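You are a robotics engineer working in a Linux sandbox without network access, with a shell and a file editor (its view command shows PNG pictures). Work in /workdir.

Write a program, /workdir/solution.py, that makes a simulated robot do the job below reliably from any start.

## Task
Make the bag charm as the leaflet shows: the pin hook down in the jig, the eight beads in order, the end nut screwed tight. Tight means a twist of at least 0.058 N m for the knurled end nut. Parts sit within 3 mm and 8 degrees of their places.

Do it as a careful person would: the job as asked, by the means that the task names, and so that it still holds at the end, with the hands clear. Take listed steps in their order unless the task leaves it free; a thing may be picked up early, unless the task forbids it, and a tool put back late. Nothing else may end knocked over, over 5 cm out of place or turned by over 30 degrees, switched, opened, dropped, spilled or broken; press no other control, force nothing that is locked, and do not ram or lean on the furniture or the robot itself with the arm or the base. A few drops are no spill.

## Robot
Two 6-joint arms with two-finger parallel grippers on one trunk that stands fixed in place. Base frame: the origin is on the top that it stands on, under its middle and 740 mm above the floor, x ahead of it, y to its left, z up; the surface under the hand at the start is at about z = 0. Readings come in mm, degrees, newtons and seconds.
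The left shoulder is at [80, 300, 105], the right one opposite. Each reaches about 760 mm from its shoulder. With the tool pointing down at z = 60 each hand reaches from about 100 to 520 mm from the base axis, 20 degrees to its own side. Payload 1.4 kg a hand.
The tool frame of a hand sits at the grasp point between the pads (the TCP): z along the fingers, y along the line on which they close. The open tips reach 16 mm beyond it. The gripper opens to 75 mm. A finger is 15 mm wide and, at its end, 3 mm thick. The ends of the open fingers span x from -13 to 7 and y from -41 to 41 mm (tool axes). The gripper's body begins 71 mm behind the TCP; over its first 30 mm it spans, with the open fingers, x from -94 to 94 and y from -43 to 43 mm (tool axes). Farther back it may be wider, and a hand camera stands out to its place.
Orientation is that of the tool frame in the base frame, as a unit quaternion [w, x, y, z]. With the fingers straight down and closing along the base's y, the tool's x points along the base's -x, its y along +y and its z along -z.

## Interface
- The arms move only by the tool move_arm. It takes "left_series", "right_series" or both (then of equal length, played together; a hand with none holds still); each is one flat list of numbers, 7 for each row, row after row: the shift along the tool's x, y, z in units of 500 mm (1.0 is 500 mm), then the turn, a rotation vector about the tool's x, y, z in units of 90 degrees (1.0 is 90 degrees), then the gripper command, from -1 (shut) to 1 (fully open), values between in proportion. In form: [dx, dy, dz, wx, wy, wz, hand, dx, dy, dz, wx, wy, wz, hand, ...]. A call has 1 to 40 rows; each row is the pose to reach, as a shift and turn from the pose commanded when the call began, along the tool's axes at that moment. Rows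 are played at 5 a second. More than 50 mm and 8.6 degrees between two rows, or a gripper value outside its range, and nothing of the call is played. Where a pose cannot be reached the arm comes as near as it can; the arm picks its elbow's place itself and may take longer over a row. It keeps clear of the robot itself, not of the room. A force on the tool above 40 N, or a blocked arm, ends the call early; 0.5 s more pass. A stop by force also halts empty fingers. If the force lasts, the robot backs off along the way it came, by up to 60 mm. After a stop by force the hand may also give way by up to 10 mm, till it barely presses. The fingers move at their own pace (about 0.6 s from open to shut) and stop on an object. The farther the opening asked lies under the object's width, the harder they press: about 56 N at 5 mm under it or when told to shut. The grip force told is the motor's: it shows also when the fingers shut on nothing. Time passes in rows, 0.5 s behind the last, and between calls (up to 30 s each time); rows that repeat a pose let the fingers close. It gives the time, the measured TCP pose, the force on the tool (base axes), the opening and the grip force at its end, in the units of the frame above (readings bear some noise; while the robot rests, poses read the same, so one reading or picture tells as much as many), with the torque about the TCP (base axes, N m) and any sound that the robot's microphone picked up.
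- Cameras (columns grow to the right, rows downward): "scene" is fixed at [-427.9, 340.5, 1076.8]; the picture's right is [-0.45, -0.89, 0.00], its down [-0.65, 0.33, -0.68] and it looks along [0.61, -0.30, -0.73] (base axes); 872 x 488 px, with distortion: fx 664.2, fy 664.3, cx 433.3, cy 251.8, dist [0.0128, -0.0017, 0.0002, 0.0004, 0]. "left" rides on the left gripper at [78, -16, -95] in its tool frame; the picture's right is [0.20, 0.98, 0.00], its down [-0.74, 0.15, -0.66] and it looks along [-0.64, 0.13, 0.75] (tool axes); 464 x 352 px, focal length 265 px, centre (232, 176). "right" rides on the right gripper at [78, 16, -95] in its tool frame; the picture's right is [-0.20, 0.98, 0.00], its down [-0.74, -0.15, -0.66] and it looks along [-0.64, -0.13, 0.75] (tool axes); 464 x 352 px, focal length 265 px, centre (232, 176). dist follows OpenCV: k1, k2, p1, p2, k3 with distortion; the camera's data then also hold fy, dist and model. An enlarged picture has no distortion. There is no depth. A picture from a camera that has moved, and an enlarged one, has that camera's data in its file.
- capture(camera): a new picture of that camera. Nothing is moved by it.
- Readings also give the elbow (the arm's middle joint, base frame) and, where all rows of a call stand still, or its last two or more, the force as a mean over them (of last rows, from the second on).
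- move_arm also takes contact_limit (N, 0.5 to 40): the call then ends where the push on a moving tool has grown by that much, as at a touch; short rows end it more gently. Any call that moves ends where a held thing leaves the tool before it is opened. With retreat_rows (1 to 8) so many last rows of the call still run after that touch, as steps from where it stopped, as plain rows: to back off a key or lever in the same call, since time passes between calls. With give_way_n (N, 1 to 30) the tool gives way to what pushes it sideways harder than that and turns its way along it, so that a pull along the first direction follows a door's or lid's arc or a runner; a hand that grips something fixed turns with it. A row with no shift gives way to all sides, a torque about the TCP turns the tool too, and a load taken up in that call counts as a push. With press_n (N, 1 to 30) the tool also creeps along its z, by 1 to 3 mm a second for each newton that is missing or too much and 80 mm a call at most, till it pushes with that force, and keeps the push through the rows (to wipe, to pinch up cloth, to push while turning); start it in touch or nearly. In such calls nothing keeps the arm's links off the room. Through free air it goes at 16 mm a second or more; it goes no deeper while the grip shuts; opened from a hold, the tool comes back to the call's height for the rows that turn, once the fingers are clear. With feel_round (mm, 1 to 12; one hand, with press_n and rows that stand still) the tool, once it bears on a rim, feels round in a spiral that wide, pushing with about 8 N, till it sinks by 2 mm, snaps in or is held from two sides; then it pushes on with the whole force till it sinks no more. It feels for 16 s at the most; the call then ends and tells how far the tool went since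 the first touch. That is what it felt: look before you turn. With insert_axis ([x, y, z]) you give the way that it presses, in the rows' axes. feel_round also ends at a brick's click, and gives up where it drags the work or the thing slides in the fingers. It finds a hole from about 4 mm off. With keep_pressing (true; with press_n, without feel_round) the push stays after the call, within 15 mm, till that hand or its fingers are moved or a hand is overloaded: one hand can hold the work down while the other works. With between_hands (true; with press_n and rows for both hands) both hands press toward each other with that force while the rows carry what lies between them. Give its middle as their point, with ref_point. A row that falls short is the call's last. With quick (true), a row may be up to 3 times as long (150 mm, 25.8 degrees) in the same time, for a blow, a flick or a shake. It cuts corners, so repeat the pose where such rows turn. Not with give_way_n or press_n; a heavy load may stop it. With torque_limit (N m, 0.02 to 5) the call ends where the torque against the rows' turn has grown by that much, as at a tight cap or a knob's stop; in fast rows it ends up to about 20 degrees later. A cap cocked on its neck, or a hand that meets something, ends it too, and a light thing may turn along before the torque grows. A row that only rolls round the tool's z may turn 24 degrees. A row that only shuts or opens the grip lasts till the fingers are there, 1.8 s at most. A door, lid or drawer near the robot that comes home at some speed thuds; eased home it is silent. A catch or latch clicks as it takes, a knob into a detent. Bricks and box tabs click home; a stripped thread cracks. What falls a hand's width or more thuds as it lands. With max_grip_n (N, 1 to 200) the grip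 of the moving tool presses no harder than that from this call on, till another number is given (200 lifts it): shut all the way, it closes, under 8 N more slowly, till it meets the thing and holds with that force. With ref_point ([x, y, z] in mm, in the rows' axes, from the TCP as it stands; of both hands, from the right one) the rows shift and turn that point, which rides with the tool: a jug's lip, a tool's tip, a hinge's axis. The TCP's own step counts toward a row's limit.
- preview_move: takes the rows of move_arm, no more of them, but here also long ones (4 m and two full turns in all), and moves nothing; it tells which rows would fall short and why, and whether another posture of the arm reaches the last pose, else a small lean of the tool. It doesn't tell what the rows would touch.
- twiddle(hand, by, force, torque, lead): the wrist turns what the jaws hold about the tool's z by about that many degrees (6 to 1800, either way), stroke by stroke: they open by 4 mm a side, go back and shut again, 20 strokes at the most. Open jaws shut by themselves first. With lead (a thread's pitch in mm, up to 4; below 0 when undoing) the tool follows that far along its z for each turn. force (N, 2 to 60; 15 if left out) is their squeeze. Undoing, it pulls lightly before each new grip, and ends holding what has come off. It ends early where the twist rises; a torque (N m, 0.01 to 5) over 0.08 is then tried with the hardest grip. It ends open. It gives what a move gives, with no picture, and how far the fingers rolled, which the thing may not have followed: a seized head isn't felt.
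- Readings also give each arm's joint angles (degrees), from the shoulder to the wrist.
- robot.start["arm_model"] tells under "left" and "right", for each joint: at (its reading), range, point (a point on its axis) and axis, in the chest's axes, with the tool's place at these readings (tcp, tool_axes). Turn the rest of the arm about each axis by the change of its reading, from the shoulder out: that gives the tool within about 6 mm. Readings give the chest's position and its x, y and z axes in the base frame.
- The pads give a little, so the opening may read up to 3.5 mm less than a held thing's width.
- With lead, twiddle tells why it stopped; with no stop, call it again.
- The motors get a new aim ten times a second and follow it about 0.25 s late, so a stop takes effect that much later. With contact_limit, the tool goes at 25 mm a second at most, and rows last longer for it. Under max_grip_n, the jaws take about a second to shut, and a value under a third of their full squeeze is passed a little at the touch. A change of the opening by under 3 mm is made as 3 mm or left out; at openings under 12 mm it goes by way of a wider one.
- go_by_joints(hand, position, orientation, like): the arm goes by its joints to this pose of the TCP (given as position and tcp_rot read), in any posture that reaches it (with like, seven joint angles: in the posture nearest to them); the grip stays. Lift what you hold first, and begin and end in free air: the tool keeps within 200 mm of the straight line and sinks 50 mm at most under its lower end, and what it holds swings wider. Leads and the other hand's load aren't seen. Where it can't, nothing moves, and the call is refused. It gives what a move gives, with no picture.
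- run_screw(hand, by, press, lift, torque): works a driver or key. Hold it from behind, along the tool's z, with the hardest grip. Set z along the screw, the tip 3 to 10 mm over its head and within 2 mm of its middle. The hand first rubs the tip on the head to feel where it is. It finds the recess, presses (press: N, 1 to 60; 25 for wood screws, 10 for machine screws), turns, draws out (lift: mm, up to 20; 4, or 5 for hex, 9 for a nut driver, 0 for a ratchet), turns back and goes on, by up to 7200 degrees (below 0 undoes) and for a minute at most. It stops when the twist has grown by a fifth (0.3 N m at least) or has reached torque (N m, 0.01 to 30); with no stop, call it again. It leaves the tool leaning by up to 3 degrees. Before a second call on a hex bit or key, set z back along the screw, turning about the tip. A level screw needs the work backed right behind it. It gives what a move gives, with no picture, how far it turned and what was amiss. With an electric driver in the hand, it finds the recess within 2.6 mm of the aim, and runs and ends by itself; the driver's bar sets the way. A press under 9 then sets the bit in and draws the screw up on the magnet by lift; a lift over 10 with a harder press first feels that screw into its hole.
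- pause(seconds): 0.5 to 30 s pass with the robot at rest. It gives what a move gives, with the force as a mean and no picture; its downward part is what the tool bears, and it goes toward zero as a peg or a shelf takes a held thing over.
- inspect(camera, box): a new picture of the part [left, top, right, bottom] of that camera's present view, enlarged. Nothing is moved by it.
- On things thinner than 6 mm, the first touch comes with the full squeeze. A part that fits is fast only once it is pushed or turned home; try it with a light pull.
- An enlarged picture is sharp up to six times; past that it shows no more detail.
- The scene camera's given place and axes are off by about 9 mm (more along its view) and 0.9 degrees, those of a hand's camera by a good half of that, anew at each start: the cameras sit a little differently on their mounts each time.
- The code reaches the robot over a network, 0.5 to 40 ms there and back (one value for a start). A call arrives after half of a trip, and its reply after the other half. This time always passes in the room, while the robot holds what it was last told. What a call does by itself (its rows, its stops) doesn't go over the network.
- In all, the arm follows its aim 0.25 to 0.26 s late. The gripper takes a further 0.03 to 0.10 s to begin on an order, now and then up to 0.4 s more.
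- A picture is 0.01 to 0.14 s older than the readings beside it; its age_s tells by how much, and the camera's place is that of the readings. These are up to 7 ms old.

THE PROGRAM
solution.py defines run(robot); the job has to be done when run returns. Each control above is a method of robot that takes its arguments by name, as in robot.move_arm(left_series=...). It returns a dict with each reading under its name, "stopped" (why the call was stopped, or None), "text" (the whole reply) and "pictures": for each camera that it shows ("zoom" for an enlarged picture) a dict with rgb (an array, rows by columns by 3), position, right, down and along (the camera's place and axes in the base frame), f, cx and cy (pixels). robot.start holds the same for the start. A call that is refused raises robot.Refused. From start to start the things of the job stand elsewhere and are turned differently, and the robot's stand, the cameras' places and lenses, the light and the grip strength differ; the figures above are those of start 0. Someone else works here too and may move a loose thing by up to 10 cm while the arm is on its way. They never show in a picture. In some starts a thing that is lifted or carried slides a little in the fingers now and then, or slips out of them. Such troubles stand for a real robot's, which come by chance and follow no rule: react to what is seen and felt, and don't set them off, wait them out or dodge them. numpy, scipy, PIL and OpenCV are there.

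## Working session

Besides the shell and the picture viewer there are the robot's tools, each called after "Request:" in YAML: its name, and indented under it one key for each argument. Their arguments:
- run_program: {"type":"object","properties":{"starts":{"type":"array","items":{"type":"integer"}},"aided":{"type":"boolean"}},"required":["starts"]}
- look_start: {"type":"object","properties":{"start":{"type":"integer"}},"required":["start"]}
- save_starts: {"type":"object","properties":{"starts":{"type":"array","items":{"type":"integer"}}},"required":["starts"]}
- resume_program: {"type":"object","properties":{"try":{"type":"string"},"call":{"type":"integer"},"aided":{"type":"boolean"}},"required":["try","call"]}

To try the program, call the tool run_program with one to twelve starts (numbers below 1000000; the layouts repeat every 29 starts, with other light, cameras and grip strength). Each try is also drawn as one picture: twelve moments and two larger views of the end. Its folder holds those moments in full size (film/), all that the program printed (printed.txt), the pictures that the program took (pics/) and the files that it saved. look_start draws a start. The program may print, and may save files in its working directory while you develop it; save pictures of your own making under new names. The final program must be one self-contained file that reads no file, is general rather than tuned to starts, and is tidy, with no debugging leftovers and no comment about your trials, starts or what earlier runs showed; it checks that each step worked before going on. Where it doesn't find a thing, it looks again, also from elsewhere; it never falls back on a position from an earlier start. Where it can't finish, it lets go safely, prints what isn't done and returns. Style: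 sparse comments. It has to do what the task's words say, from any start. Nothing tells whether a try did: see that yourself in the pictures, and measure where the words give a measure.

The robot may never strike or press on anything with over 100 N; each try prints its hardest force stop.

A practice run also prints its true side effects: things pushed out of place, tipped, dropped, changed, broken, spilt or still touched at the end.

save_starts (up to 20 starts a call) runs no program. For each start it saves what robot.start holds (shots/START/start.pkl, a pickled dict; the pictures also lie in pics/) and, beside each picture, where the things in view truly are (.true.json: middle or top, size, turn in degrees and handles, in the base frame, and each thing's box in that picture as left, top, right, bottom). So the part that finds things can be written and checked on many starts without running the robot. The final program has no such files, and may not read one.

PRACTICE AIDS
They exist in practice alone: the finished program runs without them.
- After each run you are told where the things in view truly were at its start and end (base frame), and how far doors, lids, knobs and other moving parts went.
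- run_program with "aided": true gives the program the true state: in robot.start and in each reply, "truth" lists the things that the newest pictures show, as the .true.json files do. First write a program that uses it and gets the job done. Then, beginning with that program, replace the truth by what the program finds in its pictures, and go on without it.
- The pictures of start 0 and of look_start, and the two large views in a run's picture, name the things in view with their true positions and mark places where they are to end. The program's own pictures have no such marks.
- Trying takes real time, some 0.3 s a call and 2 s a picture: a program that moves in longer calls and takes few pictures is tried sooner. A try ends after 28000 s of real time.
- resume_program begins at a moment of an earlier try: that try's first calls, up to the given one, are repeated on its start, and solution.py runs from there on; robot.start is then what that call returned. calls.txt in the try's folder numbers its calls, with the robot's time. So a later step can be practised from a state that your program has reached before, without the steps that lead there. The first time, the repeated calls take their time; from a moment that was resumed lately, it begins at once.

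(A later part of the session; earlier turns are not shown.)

```bash
cd /workdir; sed -n 381,699p src/job.py
```

```text
def nut_gap(bench, arm, expected):
    """The gap under the nut on the pin, as the arm's camera shows it; None if it does not."""
    top = bench.stack_top()
    place = bench.pin.at(top + expected + NUT.height / 2)
    view = anchored_view(bench, arm, place - 4 * UP, 26, *anchor_under(bench, NUT, place))
    fit = view and search(view, NUT.shape, [(place, bench.pin.R)], 7, [3, 3, 0.3, 0.03, 0.03, 0.03],
                          axes_along(unit(place - view.eye)), grain=0.3)
    if not fit or fit.score < 0.3:
        return None
    seen = meeting_point([view.eye, place], [unit(fit.p - view.eye), UP])
    return expected + (seen - place)[2] if norm((seen - place)[:2]) < 1.2 else None


# ----------------------------------------------------------------- the job

NUT_RESTS = 4.2     # the gap under the nut before its thread takes
PITCH = 0.5
NUT_GRIP = 32       # N; at this squeeze the pads slip on the nut at well over twice the twist that counts as tight
WRIST_FRICTION, TIGHT_TWIST = 0.06, 0.11    # N m; the twist that is asked for is 0.058


def locate(bench, kind):
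    """A loose part of this kind, just seen from near."""
    near = None
    for _ in range(4):
        loose = [part for part in bench.parts if part.kind is kind and not part.placed]
        part = max(loose, key=lambda part: abs(part.R[2, 2])) if loose and near is None else find_part(bench, kind, near)
        if examine(bench, part):
            return part
        near = part.p
        bench.remove(part)
    raise Trouble(f"a {kind.name} part was not found")


def restage(bench, part):
    """Puts an awkward part down anew, going nearer to the robot's own guard if there is no other way."""
    staging, board = onto_table(bench, part), pegged_to(bench, part)
    goal = (lambda grasp: staging(grasp) and propping(bench, grasp, board)) if board else staging
    for daring in (0.0, 12.0, 24.0, 40.0):
        bench.daring = daring
        grasp = plan(bench, part, goal, anyhow=not board)
        if grasp:
            take(bench, grasp, board)
            return put_down(bench, grasp, staging)
        for arm in bench.arms.values():
            bench.park(arm)
    raise Trouble(f"the {part.kind.name} part cannot be reached")


def fetch(bench, kind, goal):
    """Picks a part up so that it can reach its goal."""
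    for _ in range(5):
        bench.daring = 0.0
        if kind is PIN:
            find_pin(bench)
        part = bench.pin if kind is PIN else locate(bench, kind)
        grasp = not pegged_to(bench, part) and plan(bench, part, goal)
        if grasp:
            take(bench, grasp)
            return grasp
        restage(bench, part)
    raise Trouble(f"the {kind.name} part could not be set right")


def seat_of(bench, kind):
    """The pose of the next part on the charm."""
    if kind is PIN:
        return bench.jig[0] + JIG_TOP * UP, bench.jig[1]
    return bench.pin.at(bench.stack_top() + kind.height / 2 + (kind is NUT) * NUT_RESTS / 2), bench.pin.R


def leave(bench, grasp, pose):
    """Lets go of a part on the charm and checks that it is there."""
    release(bench, grasp, pose)
    if not confirm(bench, grasp.part):
        raise Trouble(f"the {grasp.part.kind.name} part is not in its place")
    bench.grasp = None


def stand_pin(bench):
    goal = into_jig(bench)
    grasp = fetch(bench, PIN, goal)
    R, seat = carry(bench, grasp, goal)
    for _ in range(4):
        R = align(bench, grasp, goal, seat + (5 - HOOK_END) * UP, R, seat + 18 * UP, 36, (SLOT, seat_of(bench, PIN)))
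        if lower(grasp, seat + np.array([[22], [15], [8], [-0.5]]) * UP, R):
            grasp.part.placed = True
            leave(bench, grasp, (seat, R))
            return straighten(bench)
    raise Trouble("the hook does not go into the slot")


def over_tip(bench, grasp, goal, R):
    """Lines the held part up just over the pin's tip; gives its axes."""
    pin, half = bench.pin, grasp.part.kind.height / 2
    for gap in (12, 10 if grasp.part.kind.square else 5):
        R = align(bench, grasp, goal, pin.at(PIN_TIP + gap + half), R, pin.at(PIN_TIP + 4), 30, charm_anchor(bench, PIN_TIP, 40))
    return R


def lift_off(bench, grasp):
    """Raises a part that is held at the jig until it is clear of the slot or the pin."""
    kind, p = grasp.part.kind, grasp.held()[0]
    clear = JIG_TOP + (8 - HOOK_END if kind is PIN else PIN_TIP + 15 + kind.height / 2)
    if norm((p - bench.jig[0])[:2]) < 30 and p[2] < clear:
        grasp.arm.shift((clear - p[2]) * UP)


def thread(bench, kind):
    pin, (seat, _) = bench.pin, seat_of(bench, kind)
    goal = onto_pin(bench, kind, (seat - pin.p)[2] + 1)
    grasp = fetch(bench, kind, goal)
    R, last = carry(bench, grasp, goal)
    through = pin.at(PIN_TIP - min(8 + kind.height / 2, PIN_TIP - (seat - pin.p)[2] - 1))
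    for _ in range(4):
        R = over_tip(bench, grasp, goal, R)
        if lower(grasp, [pin.at(PIN_TIP + kind.height / 2 - 6), through], R) and not beside_pin(bench, grasp):
            break
        lift_off(bench, grasp)
    else:
        raise Trouble(f"the {kind.name} bead does not go on the pin")
    grasp.part.placed = True
    bench.make_room(grasp.arm, grasp.arm.reach(*grasp.tool(np.linspace(through, last, 4), R))[0], 8)
    grasp.bring(last, R, step=6.0, tries=1)
    leave(bench, grasp, (seat, R))
    if kind.square:
        straighten(bench)


def start_nut(bench):
    """Sets the nut on the pin and gives it a first turn under a light push."""
    rest = bench.pin.at(bench.stack_top() + NUT_RESTS + NUT.height / 2)
    goal = onto_thread(bench, rest - 2 * UP)
    grasp = fetch(bench, NUT, goal)
    arm, R = grasp.arm, carry(bench, grasp, goal)[0]
    for _ in range(4):
        R = over_tip(bench, grasp, goal, R)
        lower(grasp, [rest + 3 * UP, rest], R, 2.0)
        grasp.part.placed = True    # the thread may have caught, and lifting the nut would then pull the pin out
        gaps = (nut_gap(bench, camera, NUT_RESTS) for camera in (arm, bench.other(arm))
                if camera is arm or watches(bench, camera, rest))
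        gap = next((gap for gap in gaps if gap is not None), NUT_RESTS)
        if gap < NUT_RESTS + 3:
            break
        grasp.part.placed = False
        lift_off(bench, grasp)
    else:
        raise Trouble("the nut does not go on the pin")
    p, axes = arm.aimed_pose
    centre, yaws = p + axes @ grasp.p - (gap - NUT_RESTS + 2) * UP, clear_turns(bench, grasp, rest - 2 * UP)
    if len(yaws):
        bench.make_room(arm, arm.reach(*grasp.tool(centre, spin(2, yaws)))[0], 10)
        sweep(grasp, centre, yaws[-1])
    leave(bench, grasp, seat_of(bench, NUT))
    straighten(bench)


def sound_out(bench, grasp, yaws):
    """Swings the open hand over the nut; gives where the seated nut's middle is for this arm, and the arm's sag."""
    arm, top, errors, sags = grasp.arm, bench.stack_top(), [], []
    above = grasp.part.p + 22 * UP
    anchor = anchor_under(bench, NUT, grasp.part.p)
    bench.park(bench.other(arm), arm.reach(*grasp.tool(above, spin(2, yaws)))[0])
    bench.travel(arm, arm.reach(*grasp.tool(above, spin(2, yaws[-1])))[0], 12.0, grip=grasp.opening)
    for yaw in np.linspace(yaws[-1], yaws[0], 4):
        sweep(grasp, above, yaw)
        sags.append(arm.aimed_pose[0] - arm.pose[0])
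        view = anchored_view(bench, arm, bench.pin.at(top), 28, *anchor)
        if view:
            seen = Fit([view], *anchor, [8, 8, 8, 0.02, 0.02, 0.02]).p
            errors.append(arm.camera_pose(arm.joints)[0] - view.eye + seen - anchor[1][0])
    if len(errors) < 3:
        raise Trouble("the top of the charm was not seen")
    return bench.pin.at(top + NUT.height / 2) + np.mean(errors, 0), np.mean(sags, 0)


def grip_nut(grasp, place, yaw):
    """Shuts the fingers on the nut alone, going higher where they meet the wider bead under it."""
    for rise in (0, 2, 4):
        grasp.bring(place + rise * UP, spin(2, yaw), step=6.0, tolerance=1.2, tries=2)
        grasp.arm.set_grip(0, max_grip_n=NUT_GRIP)
        if NUT.width - 4 < grasp.arm.opening < NUT.width + 0.5:
            return rise
        grasp.arm.set_grip(grasp.opening)
    raise Trouble("the fingers do not shut on the nut")


def has_stalled(gaps, stride, turns):
    """Whether the nut has all but stopped sinking over so many turns; gaps has one entry, or None, for each stroke."""
    count = int(turns / stride) + 2
    seen = [(number, gap) for number, gap in enumerate(gaps[-count:]) if gap is not None]
    return len(gaps) >= count and len(seen) >= 0.8 * count and np.polyfit(*zip(*seen), 1)[0] > -0.3 * PITCH * stride


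def screw(bench):
    """Runs the nut down stroke by stroke until it sits on the beads and the pads slip on it under a rise in twist."""
    nut = bench.charm()[-1]
    grasp, yaws = crown_grasp(bench, nut, nut.p)
    arm, (seated, sag) = grasp.arm, sound_out(bench, grasp, yaws)
    gap, stride = NUT_RESTS / 2, (yaws[0] - yaws[-1]) / (2 * np.pi)
    gaps, free, seating = [], [], [0.0] * 3
    for stroke in range(int(20 / stride)):
        gaps.append(nut_gap(bench, arm, gap))
        gap = gap if gaps[-1] is None else max(gaps[-1], 0.0)
        twist = np.mean(seating[-3:]) - np.median(free + [WRIST_FRICTION] * 2)
        if gap < 1.3 and has_stalled(gaps, stride, 1.0 if twist > TIGHT_TWIST else 4.0):
            bench.tight, nut.p = True, bench.pin.at(bench.stack_top() + NUT.height / 2)
            return arm.shift(RETREAT * UP)
        if gaps[-4:] == [None] * 4 or has_stalled(gaps, stride, 5):
            break
        seated = seated + grip_nut(grasp, seated + gap * UP, yaws[0]) * UP / 2
        centre = seated + sag + gap * UP
        sweep(grasp, centre - min(2 + 0.2 * stroke, 4) * (gap > NUT_RESTS - 1) * UP, yaws[-1])
        (seating if gap < 1.3 else free).append(arm.twist(3 if gap < 1.3 else 1))
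        arm.set_grip(grasp.opening)
        sweep(grasp, centre, yaws[0])
    raise Trouble("the nut does not run down the thread")


def let_go(bench):
    """Empties the hands and backs them off; a part that is not on the charm is put down."""
    grasp = bench.grasp
    if grasp and len(grasp.arm.load):
        arm, part = grasp.arm, grasp.part
        if part.placed or arm.opening < 0.8:
            return release(bench, grasp, grasp.held())
        grasp.width = arm.opening
        lift_off(bench, grasp)
        first, second = [onto_table(bench, part), back_home][::-1 if part.kind is PIN else 1]
        try:
            return put_down(bench, grasp, first)
        except Trouble:
            check_held(grasp)
            return put_down(bench, grasp, second)
    for arm in bench.arms.values():
        if arm.grip < 20:
            arm.set_grip(30)
        if bench.clearance(arm, arm.joints) < 12:
            arm.back_off(25)


def recover(bench):
    """After a mishap: frees the hands, stands the pin upright and finds the part that was handled last."""
    let_go(bench)
    part = bench.grasp and bench.grasp.part
    there = None
    if part:
        bench.remove(part)
        if norm((part.p - bench.jig[0])[:2]) < 70:
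            there = Pin(seat_of(bench, PIN)) if part.kind is PIN else Part(part.kind, seat_of(bench, part.kind))
            there.placed = True
            bench.add(there)
    try:
        for arm in bench.arms.values():
            bench.park(arm)
        if bench.charm() and (there is not bench.pin or stance(bench)):
            straighten(bench)
        if there and confirm(bench, there, 0.36):
            part = there = None
    finally:
        bench.remove(there)
    if part and part.kind is PIN:
        find_pin(bench, part.at(60) * [1, 1, 0])
    elif part:
        find_part(bench, part.kind, part.p * [1, 1, 0] + 10 * UP)
    bench.grasp = None


def take_stock(bench):
    survey(bench)
    for kind in [KINDS[name] for name in ORDER] + [NUT]:
        if sum(part.kind is kind for part in bench.parts) < kind.count:
            hunt(bench, kind, bench.views, None, 3)


def steps_left(bench):
    """What is still to do, as names and actions."""
    steps = [("the pin", stand_pin)]
    steps += [(f"the {name} bead", lambda bench, name=name: thread(bench, KINDS[name])) for name in ORDER]
    steps += [("setting the nut on", start_nut)]
    first = [("finding the things", take_stock)] * (bench.clutter is None)
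    return first + steps[len(bench.charm()):] + [("screwing the nut tight", screw)] * (not bench.tight)


def work(bench):
    """Does the steps in order and tries again after mishaps; gives the last mishap if it gives up."""
    mishaps, upset = [], False
    while True:
        steps = steps_left(bench)
        bench.setbacks = mishaps.count(len(steps))
        try:
            if upset:
                recover(bench)
                upset = False
            elif steps:
                steps[0][1](bench)
            else:
                straighten(bench)
                if bench.tight:
                    return None
                raise Trouble("the nut may have eased")
        except Exception as mishap:
            upset = True
            mishaps.append(len(steps))
            if bench.setbacks >= 9 or len(mishaps) > 40:
                return mishap


def finish(bench):
    mishap = work(bench)
    for action in [let_go] * 2 * bool(mishap) + [lambda bench, arm=arm: bench.park(arm) for arm in bench.arms.values()]:
        try:
            action(bench)
        except Trouble as trouble:
            print("A hand could not be drawn back:", trouble)
    if mishap:
        print(f"Not done: {', '.join(name for name, _ in steps_left(bench)) or 'standing the pin upright'} ({mishap}).")
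    else:
        print("The charm is made.")
```

```bash
cd /workdir; cat src/plan.py
```

```text
# ---------------------------------------------------------------- planning

LIFT, RETREAT = 50.0, 40.0


class Grasp:
    """How an arm holds a part: the part's place and axes in the tool's axes."""

    def __init__(self, arm, part, p, R, width, opening):
        self.arm, self.part, self.p, self.R = arm, part, p, R
        self.width, self.opening, self.home = width, opening, None

    def tool(self, p, R):
        """The tool's pose that gives the part this pose."""
        R = R @ self.R.T
        return p - R @ self.p, R

    def held(self):
        p, R = self.arm.pose
        return p + R @ self.p, R @ self.R

    def holds(self):
        return max(min(self.width, self.part.kind.width) - 4.5, 0.8) < self.arm.opening < self.width + 2.5

    def note(self, p, R):
        """Takes this as the part's present pose."""
        place, axes = self.arm.pose
        self.p, self.R = (p - place) @ axes, axes.T @ R
        spheres = self.part.spheres()
        self.arm.load = np.c_[self.p + spheres[:, :3] @ self.R.T, spheres[:, 3]]

    def bring(self, p, R, **options):
        self.arm.go(*self.tool(p, R), **options)


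def ways_to_take(part, anyhow):
    """Tool axes in the part's axes, the point on its axis to grip and the width there.

    Taken anyhow, it may be held by its ends or by a hand that is rolled to reach far, and a cube may be met askew.
    """
    kind, tilts = part.kind, np.arange(-180, 180, 5) * DEG
    if kind is PIN:
        around, tilt, station = grid(np.arange(0, 360, 10) * DEG, tilts, [36.0, 50, 65, 80, 95])
        return orient(around, tilt), station, np.full(len(tilt), kind.width)
    axes = orient(*grid(np.arange(0, 360, 90 if kind.square else 10) * DEG, tilts))
    ways = [(axes, kind.width)]
    if anyhow:
        ways += [(spin(0, s * np.pi / 2) @ orient(0.0, tilts), kind.height) for s in (-1, 1)]
    if anyhow and kind.square:
        ways += [(part.R.T @ spin(2, s * 18 * DEG) @ part.R @ axes, 1.26 * kind.width) for axes, _ in ways for s in (-1, 1)]
    elif anyhow:
        heading, tilt, roll = grid(*[np.arange(*span) * DEG for span in ((-90, 90, 7.5), (47.5, 56, 1.25), (-30, 31, 5))])
        ways.append((part.R.T @ orient(heading, tilt) @ spin(2, roll), kind.width))
    widths = np.concatenate([np.full(len(axes), width) for axes, width in ways])
    return np.concatenate([axes for axes, _ in ways]), np.zeros(len(widths)), widths


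def lift_from(arm, p):
    """The way up from a place; at arm's length it slants inward, beside the arm's foot outward."""
    outward = (p - shoulder(arm.side)) * [1, 1, 0]
    return LIFT * UP + unit(outward) * np.interp(norm(outward), [70, 130, 610, 810], [20, 0, 0, -100])[..., None]


def grasps(bench, arm, part, anyhow, without):
    """The ways in which the arm can take the part where it lies, with their merits."""
    axes, station, width = ways_to_take(part, anyhow)
    way, depth = grid(np.flatnonzero((part.R @ axes)[:, 2, 2] < (-0.56 if anyhow else -0.67)), [9.0, 11, 12.5, 14, 14.8])
    R = part.R @ axes[way]
    point = np.c_[np.where(R[:, 2, 0] > 0.3, -1.5, np.interp(depth, [9, 15], [-1.5, 1.5])), 0 * depth, depth]
    hold = point - station[way, None] * axes[way, 2]
    p = part.p - np.einsum("nij,nj->ni", R, hold)
    up = lift_from(arm, p)
    q, room = arm.reach(np.array([p, p - 15 * R[..., 2], p - LIFT * R[..., 2], p + 0.3 * up, p + up]), R)
    room, gap, play = room.min(0), np.zeros(len(p)), np.zeros(len(p))
    without = [part, bench.other(arm), *without]
    deepest = np.full(len(axes), np.inf)
    for size, deep in itertools.product(np.unique(width), np.unique(depth)):
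        test = np.flatnonzero((room > 4) & (width[way] == size) & (depth == deep) & (deepest[way] > deep - 2.2))
        for slack in (5.0, 9.0, 16.0):
            found = bench.clearance(arm, q[0, test], size + slack + 3, without)
            test, found = test[found > 1], found[found > 1]
            clear = bench.clearance(arm, q[1:, test], size + slack + 3, without).min(0) > 2
            test = test[clear]
            gap[test], play[test] = found[clear], slack
        deepest[way[test]] = np.minimum(deepest[way[test]], deep)
    merit = (0.2 * np.minimum(gap, 4) + 0.08 * play + 0.03 * np.minimum(room, 25) - 0.25 * np.maximum(depth - 10, 0)
             - 0.01 * station[way] - 2 * np.abs(R[:, 2, 1]) - 0.3 * np.maximum(width[way] - part.kind.width, 0))
    merit[play > 0] += 0.08 * np.minimum(leeway(arm, q[0, play > 0]), 15)
    return [(merit[i], Grasp(arm, part, hold[i], axes[way[i]].T, width[way[i]], width[way[i]] + play[i]))
            for i in np.flatnonzero(play > 0)]


def placing(bench, grasp, axes, places, need, merit=0.0):
    """The best of these axes for taking the part down through the places, the first `need` at least.

    Gives its merit, the axes, the first place and the last clear one; or None.
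    A part that is already held gets by with less room.
    """
    arm = grasp.arm
    least_room, least_gap = (1.5, -0.5) if len(arm.load) else (5, 1.5)
    places = np.broadcast_to(places, (len(axes),) + np.shape(places)[-2:])
    p, R = grasp.tool(places, axes[:, None])
    q, room = arm.reach(p, R)
    room = np.minimum.accumulate(np.minimum(room, arm.reach(p[:, -1:] - RETREAT * R[..., 2], R)[1] + 3), 1)
    merit = merit + 0.03 * np.minimum(room[:, need - 1], 25) + 0.2 * np.minimum(room[:, need - 1] - 5, 0)
    merit += bench.whim(len(merit))
    rows = np.flatnonzero((room[:, need - 1] > least_room) & (merit > -5))
    rows = rows[np.argsort(-merit[rows])[:24]]
    gap = np.minimum.accumulate(bench.clearance(arm, q[rows], grasp.width + 10, [grasp.part, bench.other(arm)]), 1)
    count = np.maximum(np.sum((gap > 1.5) & (room[rows] > 5), 1), need)
    options = [(merit[i] + 0.005 * norm(places[i, n - 1] - places[i, 0]) + 0.1 * min(clear, 5),
                axes[i], places[i, 0], places[i, n - 1])
               for i, n, clear in zip(rows, count, gap[:, need - 1]) if clear > least_gap]
    return max(options, key=lambda option: option[0], default=None)


def permitted(grasp, vias):
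    """Whether the robot's guard lets the hand go in, with a little to spare, and lift the part."""
    arm, (p, R) = grasp.arm, grasp.tool(*grasp.part.pose)
    nearest = min((foot for foot, _, _ in POSTS), key=lambda foot: norm(foot - p))
    steps = np.array([-LIFT * R[:, 2], -15 * R[:, 2], 2.5 * unit(nearest - p), lift_from(arm, p)])
    return arm.may_pass(arm.reach(p + steps, R)[0], grasp.opening, vias)


def pegged_to(bench, part):
    """The board on one of whose pegs a loose bead sits, or None."""
    for board in bench.boards if part.kind is not PIN else ():
        if to_fixture(part.p * [1, 1, 0], board, BOARD_BOXES[1:]) < part.kind.width / 2 - 2.5:
            return board
    return None


def propping(bench, grasp, board):
    """The merit and the pose of the other hand's shut fingers that hold a board down beside a grasp; or None."""
    helper, (centre, axes), bead = bench.other(grasp.arm), board, grasp.part.p * [1, 1, 0]
    side, heading, tilt = grid(*[np.arange(0, 360, 20) * DEG] * 2, np.array([-35, -30, 30]) * DEG)
    spots, R = bead + 30 * spin(2, side) @ X, orient(heading, tilt)
    p = spots + (BOARD_TOP + 3) * UP - 16 * R[..., 2]
    q, room = helper.reach(np.array([p, p - 45 * R[..., 2], p - 90 * R[..., 2]]), R)
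    inside = (BOARD_HALF - np.abs((spots - centre) @ axes)[:, :2]).min(1)
    good = (room > 5).all(0) & (inside > 8) & (to_fixture(spots, board, BOARD_BOXES[1:]) > 12)
    good[good] = bench.clearance(helper, q[:, good], 0, [grasp.arm, grasp.part, board]).min(0) > 3
    apart = np.full(len(p), -99.0)
    apart[good] = between_arms(helper.side, q[:, good], grasp.arm.reach(*grasp.tool(*grasp.part.pose))[0]).mean(0)
    merit = np.minimum(apart, 10) / 10 + inside / 40
    best = merit.argmax()
    return (merit[best], p[best], R[best]) if apart[best] > -30 else None


def plan(bench, part, goal, anyhow=False, without=()):
    """The best grasp from which goal(grasp) finds a placing, or None."""
    best = {}
    for arm in bench.arms.values():
        options, vias = sorted(grasps(bench, arm, part, anyhow, without), key=lambda option: -option[0]), []
        if options and bench.daring:
            p, R = options[0][1].tool(*part.pose)
            vias = (bench.way(arm, arm.reach(p - LIFT * R[:, 2], R)[0], 15.0) or [])[1:]
        for merit, grasp in options:
            pose = np.r_[grasp.R[:, 2], grasp.R[:, 0], grasp.p @ grasp.R[:, 2] // 15] if part.kind is PIN else grasp.R[:, 2]
            key = arm, tuple(np.round(pose, 2))
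            if key not in best and (not bench.daring or permitted(grasp, vias)):
                best[key] = merit, grasp
    leaning = {arm: 3 * bench.whim() for arm in bench.arms.values()}
    options = [(merit + found[0] + leaning[grasp.arm], grasp)
               for merit, grasp in best.values() for found in [goal(grasp)] if found]
    return max(options, key=lambda option: option[0], default=(0, None))[1]


def watch_merit(bench, grasp):
    """An arm whose foot is near the jig has little room to look at what the other one holds there."""
    return 0.025 * min(norm((bench.jig[0] - shoulder(bench.other(grasp.arm).side))[:2]) - 320, 0)


def into_jig(bench):
    centre, R = bench.jig
    places = centre + (JIG_TOP + np.array([[50], [35], [15], [0]])) * UP
    return lambda grasp: placing(bench, grasp, R @ spin(2, [0, np.pi]), places, 4, watch_merit(bench, grasp))


def slant_merit(grasp):
    return -1.5 * np.abs(grasp.R[0, 2] * np.sign(grasp.R[2, 2]) - 0.45)


def onto_pin(bench, kind, seat):
    """The goal of a bead whose middle is to come to this height on the pin."""
    axes = bench.jig[1] @ spin(2, np.arange(0, 360, 90 if kind.square else 10) * DEG)
    axes = np.r_[axes, axes @ spin(0, np.pi)]
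    heights = np.arange(seat, PIN_TIP + kind.height / 2 + 32, 6.0)[::-1]
    need = np.sum(heights > PIN_TIP - kind.height / 2 - 10)
    places = bench.pin.p + heights[:, None] * bench.pin.R[:, 2]
    return lambda grasp: placing(bench, grasp, axes, places, need, slant_merit(grasp) + watch_merit(bench, grasp))


def clear_turns(bench, grasp, place):
    """The longest clockwise row of yaws that a part held upright can take at a place and above it."""
    arm, yaws = grasp.arm, np.arange(0, -720, -5) * DEG
    p, R = grasp.tool(place + np.array([[[0]], [[15]], [[32]]]) * UP, spin(2, yaws[:72]))
    q, room = arm.reach(p, R)
    good = (room > 5).all(0) & (arm.reach(p[0] - 25 * R[..., 2], R)[1] > 2)
    if good.any():
        good[good] = bench.clearance(arm, q[:, good], grasp.opening, [grasp.part, bench.pin, bench.other(arm)]).min(0) > 1.5
    rows = ndimage.label(np.tile(good, 2))[0]
    yaws = yaws[rows == np.bincount(rows, rows > 0).argmax()] if good.any() else yaws[:0]
    return yaws[max(0, len(yaws) - 29) // 2:][:29]


def onto_thread(bench, place):
    """The goal of the nut: over the pin, with room to turn it clockwise."""
    def goal(grasp):
        yaws = clear_turns(bench, grasp, place)
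        merit = len(yaws) / 20 + slant_merit(grasp) + watch_merit(bench, grasp)
        return (merit, spin(2, yaws[1]), place + 30 * UP, place) if len(yaws) > 8 else None
    return goal


def crown_grasp(bench, part, place):
    """A grasp of the charm's top at a place that leaves room to turn, and its yaws."""
    options = [Grasp(arm, part, 13.3 * UP, orient(0.0, tilt * DEG).T, part.kind.width, 26.0)
               for tilt in (30, 25, 35, 40) for arm in bench.arms.values()]
    options = [(grasp, clear_turns(bench, grasp, place)) for grasp in options]
    grasp, yaws = max(options, key=lambda option: min(len(option[1]), 22))
    if len(yaws) < 9:
        raise Trouble("there is no room at the top of the charm")
    return grasp, yaws


def free_spot(bench, arm, part):
    inward, radius = grid(np.arange(-40, 100, 5) * DEG, np.arange(220, 400, 20.0))
    spots = shoulder(arm.side) * [1, 1, 0] + radius[:, None] * (spin(2, -SIDE[arm.side] * inward) @ X)
    radii = np.arange(0, 130 if part.kind is PIN else 80, 12)
    heights = bench.distance(spots[:, None, None] + np.array([ring(r, 24, 24) for r in radii]), [part]).min(2)
    return spots[np.argmax(np.cumprod(heights > 22, 1).sum(1) - norm(spots - bench.jig[0]) / 200)]


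def lies_free(bench, pin, spot, ways):
    """Whether the pin, laid about a spot in these directions, has bare table under it."""
    return bench.distance(spot + 24 * UP + np.arange(-95, 96, 10)[:, None] * ways[..., None, :], [pin]).min(-1) > 22


def handy_way(bench, arm, spot, part):
    """The direction in which a part lies best at a spot: away from the arm, or for the pin one that lets it reach the jig."""
    outward = unit((spot - shoulder(arm.side)) * [1, 1, 0])
    for angle in (90, -90, 125, -125, 0, 180) if part.kind is PIN else ():
        way = spin(2, -SIDE[arm.side] * angle * DEG) @ outward
        laid = Pin(lying_pin(spot + 4.5 * UP, way, np.pi / 2))
        if lies_free(bench, part, spot, way) and plan(bench, laid, into_jig(bench), without=[part]):
            return way, 1.0
    return outward, 0.2 if part.kind is PIN else 1.0


def onto_table(bench, part):
    """The goal of a part that is put down in a free place, upright or lying so that it can be taken well."""
    spots = {arm: free_spot(bench, arm, part) for arm in bench.arms.values()}
    ways = {arm: handy_way(bench, arm, spot, part) for arm, spot in spots.items()}
    heading, tilt = grid(np.arange(0, 360, 15) * DEG, np.arange(-45, 46, 5) * DEG)
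    kind, is_pin = part.kind, part.kind is PIN

    def goal(grasp):
        axes, (way, worth) = orient(heading, tilt) @ grasp.R, ways[grasp.arm]
        if 0.1 < abs(grasp.R[1, 2]) < 0.9 and not is_pin:
            axes = np.r_[axes, spin(2, np.unique(heading)) @ part.R]
        axis = axes[..., 2]
        slant, along = np.arccos(np.clip(axis[:, 2], -1, 1)) / DEG, unit(axis[:, :2]) @ way[:2]
        if kind.name not in ("nut", "pin"):
            slant, along = np.minimum(slant, 180 - slant), np.abs(along)
        merit = np.select([slant < (0 if is_pin else 16), np.abs(slant - 90) < (3 if is_pin else 31), slant > 170],
                          [4 - slant / 10, 2 * worth * along - np.abs(slant - 90) / 20, -9.0 if is_pin else -3.0], -9.0)
        if is_pin:
            merit[merit > -5] -= 3.0 * ~lies_free(bench, part, spots[grasp.arm], axis[merit > -5])
        low = np.full(len(axes), 7.5) if is_pin else -(axes[:, 2] @ kind.shape.points.T).min(1)
        places = spots[grasp.arm] - 60 * is_pin * axis[:, None] + (low[:, None] + [LIFT, 20, 6, 3.5, 1.5])[..., None] * UP
        found = placing(bench, grasp, axes, places, 5, merit)
        return placing(bench, grasp, axes, places, 3, merit) if found is None and len(grasp.arm.load) else found
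    return goal


def back_home(grasp):
    """The goal of a part that goes back with the hand to where that took it."""
    p, R = grasp.home
    place = p + R @ grasp.p
    return 0.0, R @ grasp.R, place + lift_from(grasp.arm, p), place + UP
```

```bash
cd /workdir; cat src/scene.py | sed -n 60,329p
```

```text
def between_arms(side, q, others_q):
    """How far two arms are from where the robot's own guard would keep them apart."""
    (centres, radii), (others, sizes) = coarse_spheres(side, q), coarse_spheres(OTHER[side], others_q)
    return ((norm(centres[..., None, :] - others) - sizes).min(-1) - radii).min(-1) - 52


def leeway(arm, q, other=None, daring=0.0):
    """How far the arm is from where the robot's own guard, going by the motors' angles, would halt it."""
    centres, radii = coarse_spheres(arm.side, q)
    hand, reach = centres[..., :-10, :], radii[:-10] - daring
    gaps = [to_rod(centres, *post) - radii - margin + min(daring, 20) for post, margin in zip(POSTS, (20, 16))] + [to_feet(hand) - reach - 16]
    gaps += [to_rod(hand, *post) - reach - 28 for post in POSTS[2:]]
    gaps.append((norm(hand[..., None, :] - centres[..., None, -3:, :]) - radii[-3:]).min(-1) - reach - 10)
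    wrist = chain(arm.side, q)[0][..., 3:4, :] - shoulder(arm.side)
    gaps.append(np.sum(wrist * (spin(2, q[..., :1]) @ X), -1) - 45)     # over the shoulder a pose does not settle the joints
    column = shoulder(arm.side) * [1, -1, 1]
    gaps.append(to_rod(centres, column, column + 180 * UP, 40) - radii - 48 + daring)
    return np.minimum(np.concatenate(gaps, -1).min(-1), between_arms(arm.side, q, other.joints) + daring if other else np.inf)


class Bench:
    """The cameras, the arms and what is known of the things on the table."""

    def __init__(self, robot):
        self.robot = robot
        self.arms = {side: Arm(robot, side) for side in SIDE}
        self.scene = FixedCamera(robot.start["pictures"]["scene"])
        self.cameras = [self.scene] + list(self.arms.values())
        self.tables = {}
        for camera in self.cameras:
            self.note_table(camera, robot.start["pictures"][camera.side]["rgb"])
        self.leaflet, self.leaflet_doubt = None, 70.0
        self.boards, self.jig, self.rest, self.clutter = [], None, None, None
        self.pin, self.parts, self.views = None, [], []
        self.grasp, self.tight, self.daring = None, False, 0.0
        self.setbacks, self.rng = 0, np.random.default_rng(0)

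    def whim(self, count=None):
        """Noise on merits that grows with the setbacks in a step, so that it is not tried the same way again."""
        return self.rng.normal(0, 0.08 * min(max(self.setbacks - 1, 0), 4), count)

    def other(self, arm):
        return self.arms[OTHER[arm.side]]

    def add(self, part):
        if part.kind is PIN:
            self.pin = part
        else:
            self.parts.append(part)

    def remove(self, part):
        self.pin = None if part is self.pin else self.pin
        self.parts = [other for other in self.parts if other is not part]

    def charm(self):
        """The parts that are in place, from the pin up."""
        return [part for part in [self.pin] + self.parts if part is not None and part.placed]

    def stack_top(self):
        """How far up the pin the beads reach."""
        return COLLAR + sum(part.kind.height for part in self.charm()[1:] if part.kind is not NUT)

    def levels(self, low):
        """The shapes and heights of the collar and the parts on the pin that reach above low."""
        parts = [(part.kind, (part.p - self.pin.p)[2]) for part in self.charm()[1:]]
        return [(DISC, 0.0)] * bool(low < COLLAR) + [(kind.shape, z) for kind, z in parts if z + kind.height / 2 > low]

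    def note_table(self, camera, rgb):
        colour = table_colour(rgb)
        if colour is not None:
            self.tables.setdefault(camera.side, []).append(colour)

    def make_view(self, camera, picture):
        seen = self.tables.get(camera.side) or sum(self.tables.values(), [])
        view = View(camera, picture, np.median(seen, 0))
        view.hands = [(arm, view.joints if arm is camera else arm.joints, arm.opening) for arm in self.arms.values()]
        view.update()
        return view

    def capture(self, camera):
        picture = self.robot.capture(camera=camera.side)["pictures"][camera.side]
        self.note_table(camera, picture["rgb"])
        return self.make_view(camera, picture)

    def zoom(self, camera, uv, factor):
        size = np.array(self.robot.start["pictures"][camera.side]["rgb"].shape[1::-1])
        half = size / (2 * np.clip(factor, 1, 6))
        uv = np.clip(uv, half, size - half)
        box = np.r_[uv - half, uv + half].round(2).tolist()
        return self.make_view(camera, self.robot.inspect(camera=camera.side, box=box)["pictures"]["zoom"])

    def close_up(self, camera, place, radius):
        """An enlarged picture of what lies within radius of a place."""
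        picture = self.robot.start["pictures"][camera.side]
        eye, axes = camera.camera_pose(camera.joints)
        v = (place - eye) @ axes
        uv = v[:2] / v[2] * picture["f"] + [picture["cx"], picture["cy"]]
        return self.zoom(camera, uv, len(picture["rgb"]) / 2 / (radius * picture["f"] * norm(v) / v[2] ** 2))

    def hidden(self, view):
        """The pixels in which the robot or the leaflet may show."""
        mask = paint_hull(view, leaflet_points(*self.leaflet, self.leaflet_doubt / 2))
        for arm, q, opening in view.hands:
            mask |= paint_spheres(view, *arm.spheres(q, opening))
        for a, b, radius in POSTS:
            mask |= paint_spheres(view, np.linspace(a, b, int(norm(b - a) / 25) + 2), np.full(99, radius))
        if view.camera is self.scene:
            dark = cv2.blur(view.rgb[..., 0], (5, 5)) < 0.6 * np.exp(view.table[0])
            size = int(view.f / 35)
            mask |= cv2.dilate(cv2.erode(dark.astype(np.uint8), np.ones((size, size))), np.ones((2 * size,) * 2)) > 0
        return mask

    def fixtures(self):
        found = [(board, BOARD_BOXES) for board in self.boards] + [(self.jig, JIG_BOXES), (self.rest, REST_BOXES)]
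        return [(pose, boxes) for pose, boxes in found if pose is not None]

    def ground(self, p):
        """The level of what lies under a point."""
        under = [boxes[0][4] for pose, boxes in self.fixtures() if to_fixture(p * [1, 1, 0], pose, boxes[:1]) < 0]
        return max(under, default=0.0)

    def distance(self, points, without=()):
        """From points to the nearest thing that is not an arm."""
        foot, yaw = self.leaflet
        slide = spin(2, yaw) @ X * self.leaflet_doubt
        d = [to_leaflet(points, foot + s * slide, yaw) - self.leaflet_doubt / 4 for s in (-1, 1)]
        d += [to_feet(points, 20.0 if self.daring < 20 else 3.0), points[..., 2] - (CLUTTER_TOP if self.clutter is None else 0)]
        d = np.min(d, 0)
        if self.jig is not None:
            centre, R = self.jig
            d = np.minimum(d, WALL - (points - centre) @ R[:, 1] * np.sign((foot - centre) @ R[:, 1]))
        low = points[..., 2] < 90
        for pose, boxes in self.fixtures():
            if not any(pose is thing for thing in without):
                near = low & (norm(points - pose[0]) < 190)
                d[near] = np.minimum(d[near], to_fixture(points[near], pose, boxes))
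        if self.clutter is not None and not any(self.clutter is thing for thing in without):
            d = np.minimum(d, np.hypot(Mosaic.at(self.clutter, points), np.maximum(points[..., 2] - CLUTTER_TOP, 0)))
        for thing in self.parts + [self.pin]:
            if thing is not None and not any(thing is other for other in without):
                near = norm(points - thing.p) < (260 if thing is self.pin else 90)
                d[near] = np.minimum(d[near], thing.distance(points[near]))
        return d

    def clearance(self, arm, q, opening=None, without=()):
        """The least gap between the arm and anything else: as it is, or empty at the given opening."""
        if opening is None:
            hand = np.r_[hand_spheres(arm.side, max(arm.opening, arm.grip)), arm.load]
        else:
            hand = hand_spheres(arm.side, opening)
        centres, radii = arm_spheres(*arm.links(q), hand)
        room = (self.distance(centres[..., :-3, :], without) - 1.15 * radii[:-3]).min(-1)
        other = None if any(self.other(arm) is thing for thing in without) else self.other(arm)
        if other:
            bulky = (radii > 8) | (np.arange(len(radii)) % 5 == 0)
            room = np.minimum(room, (self.to_arm(other, centres[..., bulky, :]) - radii[bulky]).min(-1) - 15)
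        for refused in arm.refused:
            room = np.minimum(room, 8 * (np.abs(q - refused).max(-1) / DEG - 4))
        return np.minimum(room, 4 * leeway(arm, q, other, self.daring))

    def to_arm(self, arm, points, q=None):
        centres, radii = arm.spheres(arm.joints if q is None else q, arm.opening)
        bulky = (radii > 5) | (np.arange(len(radii)) % 5 == 0)
        return (norm(points[..., None, :] - centres[bulky]) - radii[bulky]).min(-1)

    def sight(self, eyes, target, arms, without=(), skip=5.0):
        """How clear the lines from eyes to the target are: the least gap beside them, per distance from it."""
        steps = skip + np.array([0, 3, 7, 12, 20, 30, 45, 60, 80, 100, 125, 150, 180, 220, 270, 330, 400, 480])
        steps = np.minimum(steps, norm(eyes - target)[..., None] - 40)
        points = target + unit(eyes - target)[..., None, :] * steps[..., None]
        gaps = np.min([self.distance(points, without)] + [self.to_arm(arm, points) for arm in arms], 0)
        return (gaps / np.minimum(steps, 60)).min(-1)

    def make_room(self, arm, q, margin):
        """Parks the other arm if it is empty and in the way of these joint angles, or of any in a row of them."""
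        other = self.other(arm)
        if not len(other.load) and (self.clearance(arm, q) < np.minimum(self.clearance(arm, q, without=[other]), margin)).any():
            self.park(other, q)

    def way(self, arm, q, margin):
        return find_path(arm.joints, q, lambda qs: self.clearance(arm, qs), margin)

    def steer(self, arm, q, margin, grip=75):
        """Takes the arm to these joint angles if a way keeps the margin, slower on a tight one; the grip may narrow."""
        path = self.way(arm, q, margin)
        if path:
            arm.follow(path[1:], min(1.7 * margin, 36.0), min(grip, arm.grip))
        return bool(path)

    def travel(self, arm, q, margin=22.0, grip=None):
        """Takes the arm to these joint angles and this grip; the other arm gives way if it has to."""
        grip = arm.grip if grip is None else grip
        self.make_room(arm, q, margin)
        if not self.steer(arm, q, margin, grip):
            if not len(self.other(arm).load):
                self.park(self.other(arm), q)
            if not any(self.steer(arm, q, share * margin, grip) for share in (0.8, 0.5)):
                raise Trouble("no clear way for the arm")
        if grip > arm.grip:
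            arm.set_grip(grip)

    def polar_pose(self, arm, inward, radius, height, swing, tilt):
        """Joints for a pose given about the shoulder (degrees), drawn in until it is clear; or None."""
        direction = -SIDE[arm.side] * inward * DEG
        radii = np.arange(radius, 130, -20.0)
        points = shoulder(arm.side) * [1, 1, 0] + radii[:, None] * (spin(2, direction) @ X) + height * UP
        q, room = arm.reach(points, orient(direction - SIDE[arm.side] * swing * DEG, tilt * DEG))
        good = np.flatnonzero((room > 4) & (self.clearance(arm, q) > 18))
        return q[good[0]] if len(good) else None

    def park(self, arm, others_goal=None):
        """Folds the arm beside its foot, or else stretches it away, clear of where the other arm is to go."""
        other = self.other(arm)
        goals = np.reshape([] if others_goal is None else others_goal, (-1, 6))
        for radius, inward in itertools.product((190, 370), (-60, -80, -30, 0, 30, 60, -110, 90)):
            q = self.polar_pose(arm, inward, radius, 190, 0, 15 if radius < 300 else 25)
            if q is None:
                continue
            centres, radii = arm.spheres(q, arm.opening)
            if all((self.to_arm(other, centres, goal) - radii).min() > 65 for goal in goals):
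                if np.abs(q - arm.joints).max() < 3 * DEG or self.steer(arm, q, 22.0) or self.steer(arm, q, 11.0):
                    return
                raise Trouble("no clear way for the arm")
        if len(goals) and leeway(other, goals, arm, self.daring).min() < min(-10, leeway(other, goals, None, self.daring).min()):
            other.refused.append(goals[-1])
            raise Trouble("the arms are in each other's way")

    def viewpoint(self, arm, target, merit, ranges, without, skip):
        """The merit of the best place for the arm's camera, how clear the sight is there, and its joint angles.

        Where room is short, the target may come to lie at a side of the picture.
        """
        other = self.other(arm)
        busy = len(other.load) > 0
        sides = (0, -0.62, 0.62) if busy or self.setbacks else 0
        heading, tilt, far, side = grid(np.arange(0, 360, 10) * DEG, np.arange(-20, 75, 10) * DEG, ranges, sides)
        R, (place, axes) = orient(heading, tilt), arm.camera_in_tool()
        way = np.einsum("nij,nj->ni", R @ axes, unit(side[:, None] * X + [0, -0.17, 1]))
        eye = target - far[:, None] * way
        q, room = arm.reach(eye - R @ place, R)
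        keep = (room > 6) & ((eye - R @ place)[:, 2] > 60)
        keep[keep] = self.clearance(arm, q[keep], 75, [] if busy else [other]) > 22
        if not keep.any():
            return -np.inf, -1, None
        q, eye, far, way, side = q[keep], eye[keep], far[keep], way[keep], side[keep]
        clear = np.minimum(self.sight(eye, target, [other] * busy, without, skip), 0.15)
        score = merit(-way) + 8 * clear - far / 700 - side ** 2 - 0.15 * np.abs(q - arm.joints).max(1) + self.whim(len(q))
        best = np.argsort(-score)[:40]
        if busy:
            score[best] += self.clearance(arm, np.linspace(arm.joints, q[best], 9)[1:-1], 75).min(0) > 5
        return score.max(), clear[score.argmax()], q[score.argmax()]

    def look(self, target, merit, ranges=(190, 240, 300, 370), without=(), skip=5.0, either=False):
        """Points an empty hand's camera at the target from the direction with most merit; gives that arm.

        The arm that is better placed is taken if it sees the target clearly, unless either is asked for.
        """
        options = {}
        for arm in sorted(self.arms.values(), key=lambda arm: abs(norm((target - shoulder(arm.side))[:2]) - 300)):
            if not len(arm.load) and (either or all(clear < 0.1 for _, clear, _ in options.values())):
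                options[arm] = self.viewpoint(arm, target, merit, ranges, without, skip)
        arm = max(options, key=lambda arm: options[arm][0])
        (_, clear, q), other = options[arm], self.other(arm)
        if q is None:
            raise Trouble("no place to look from")
        if self.sight(arm.camera_pose(q)[0], target, [other], without, skip) < clear - 0.01:
            self.park(other, q)
        if np.abs(q - arm.joints).max() > 4 * DEG or arm.grip < 70:
            self.travel(arm, q, grip=75)
        return arm
```

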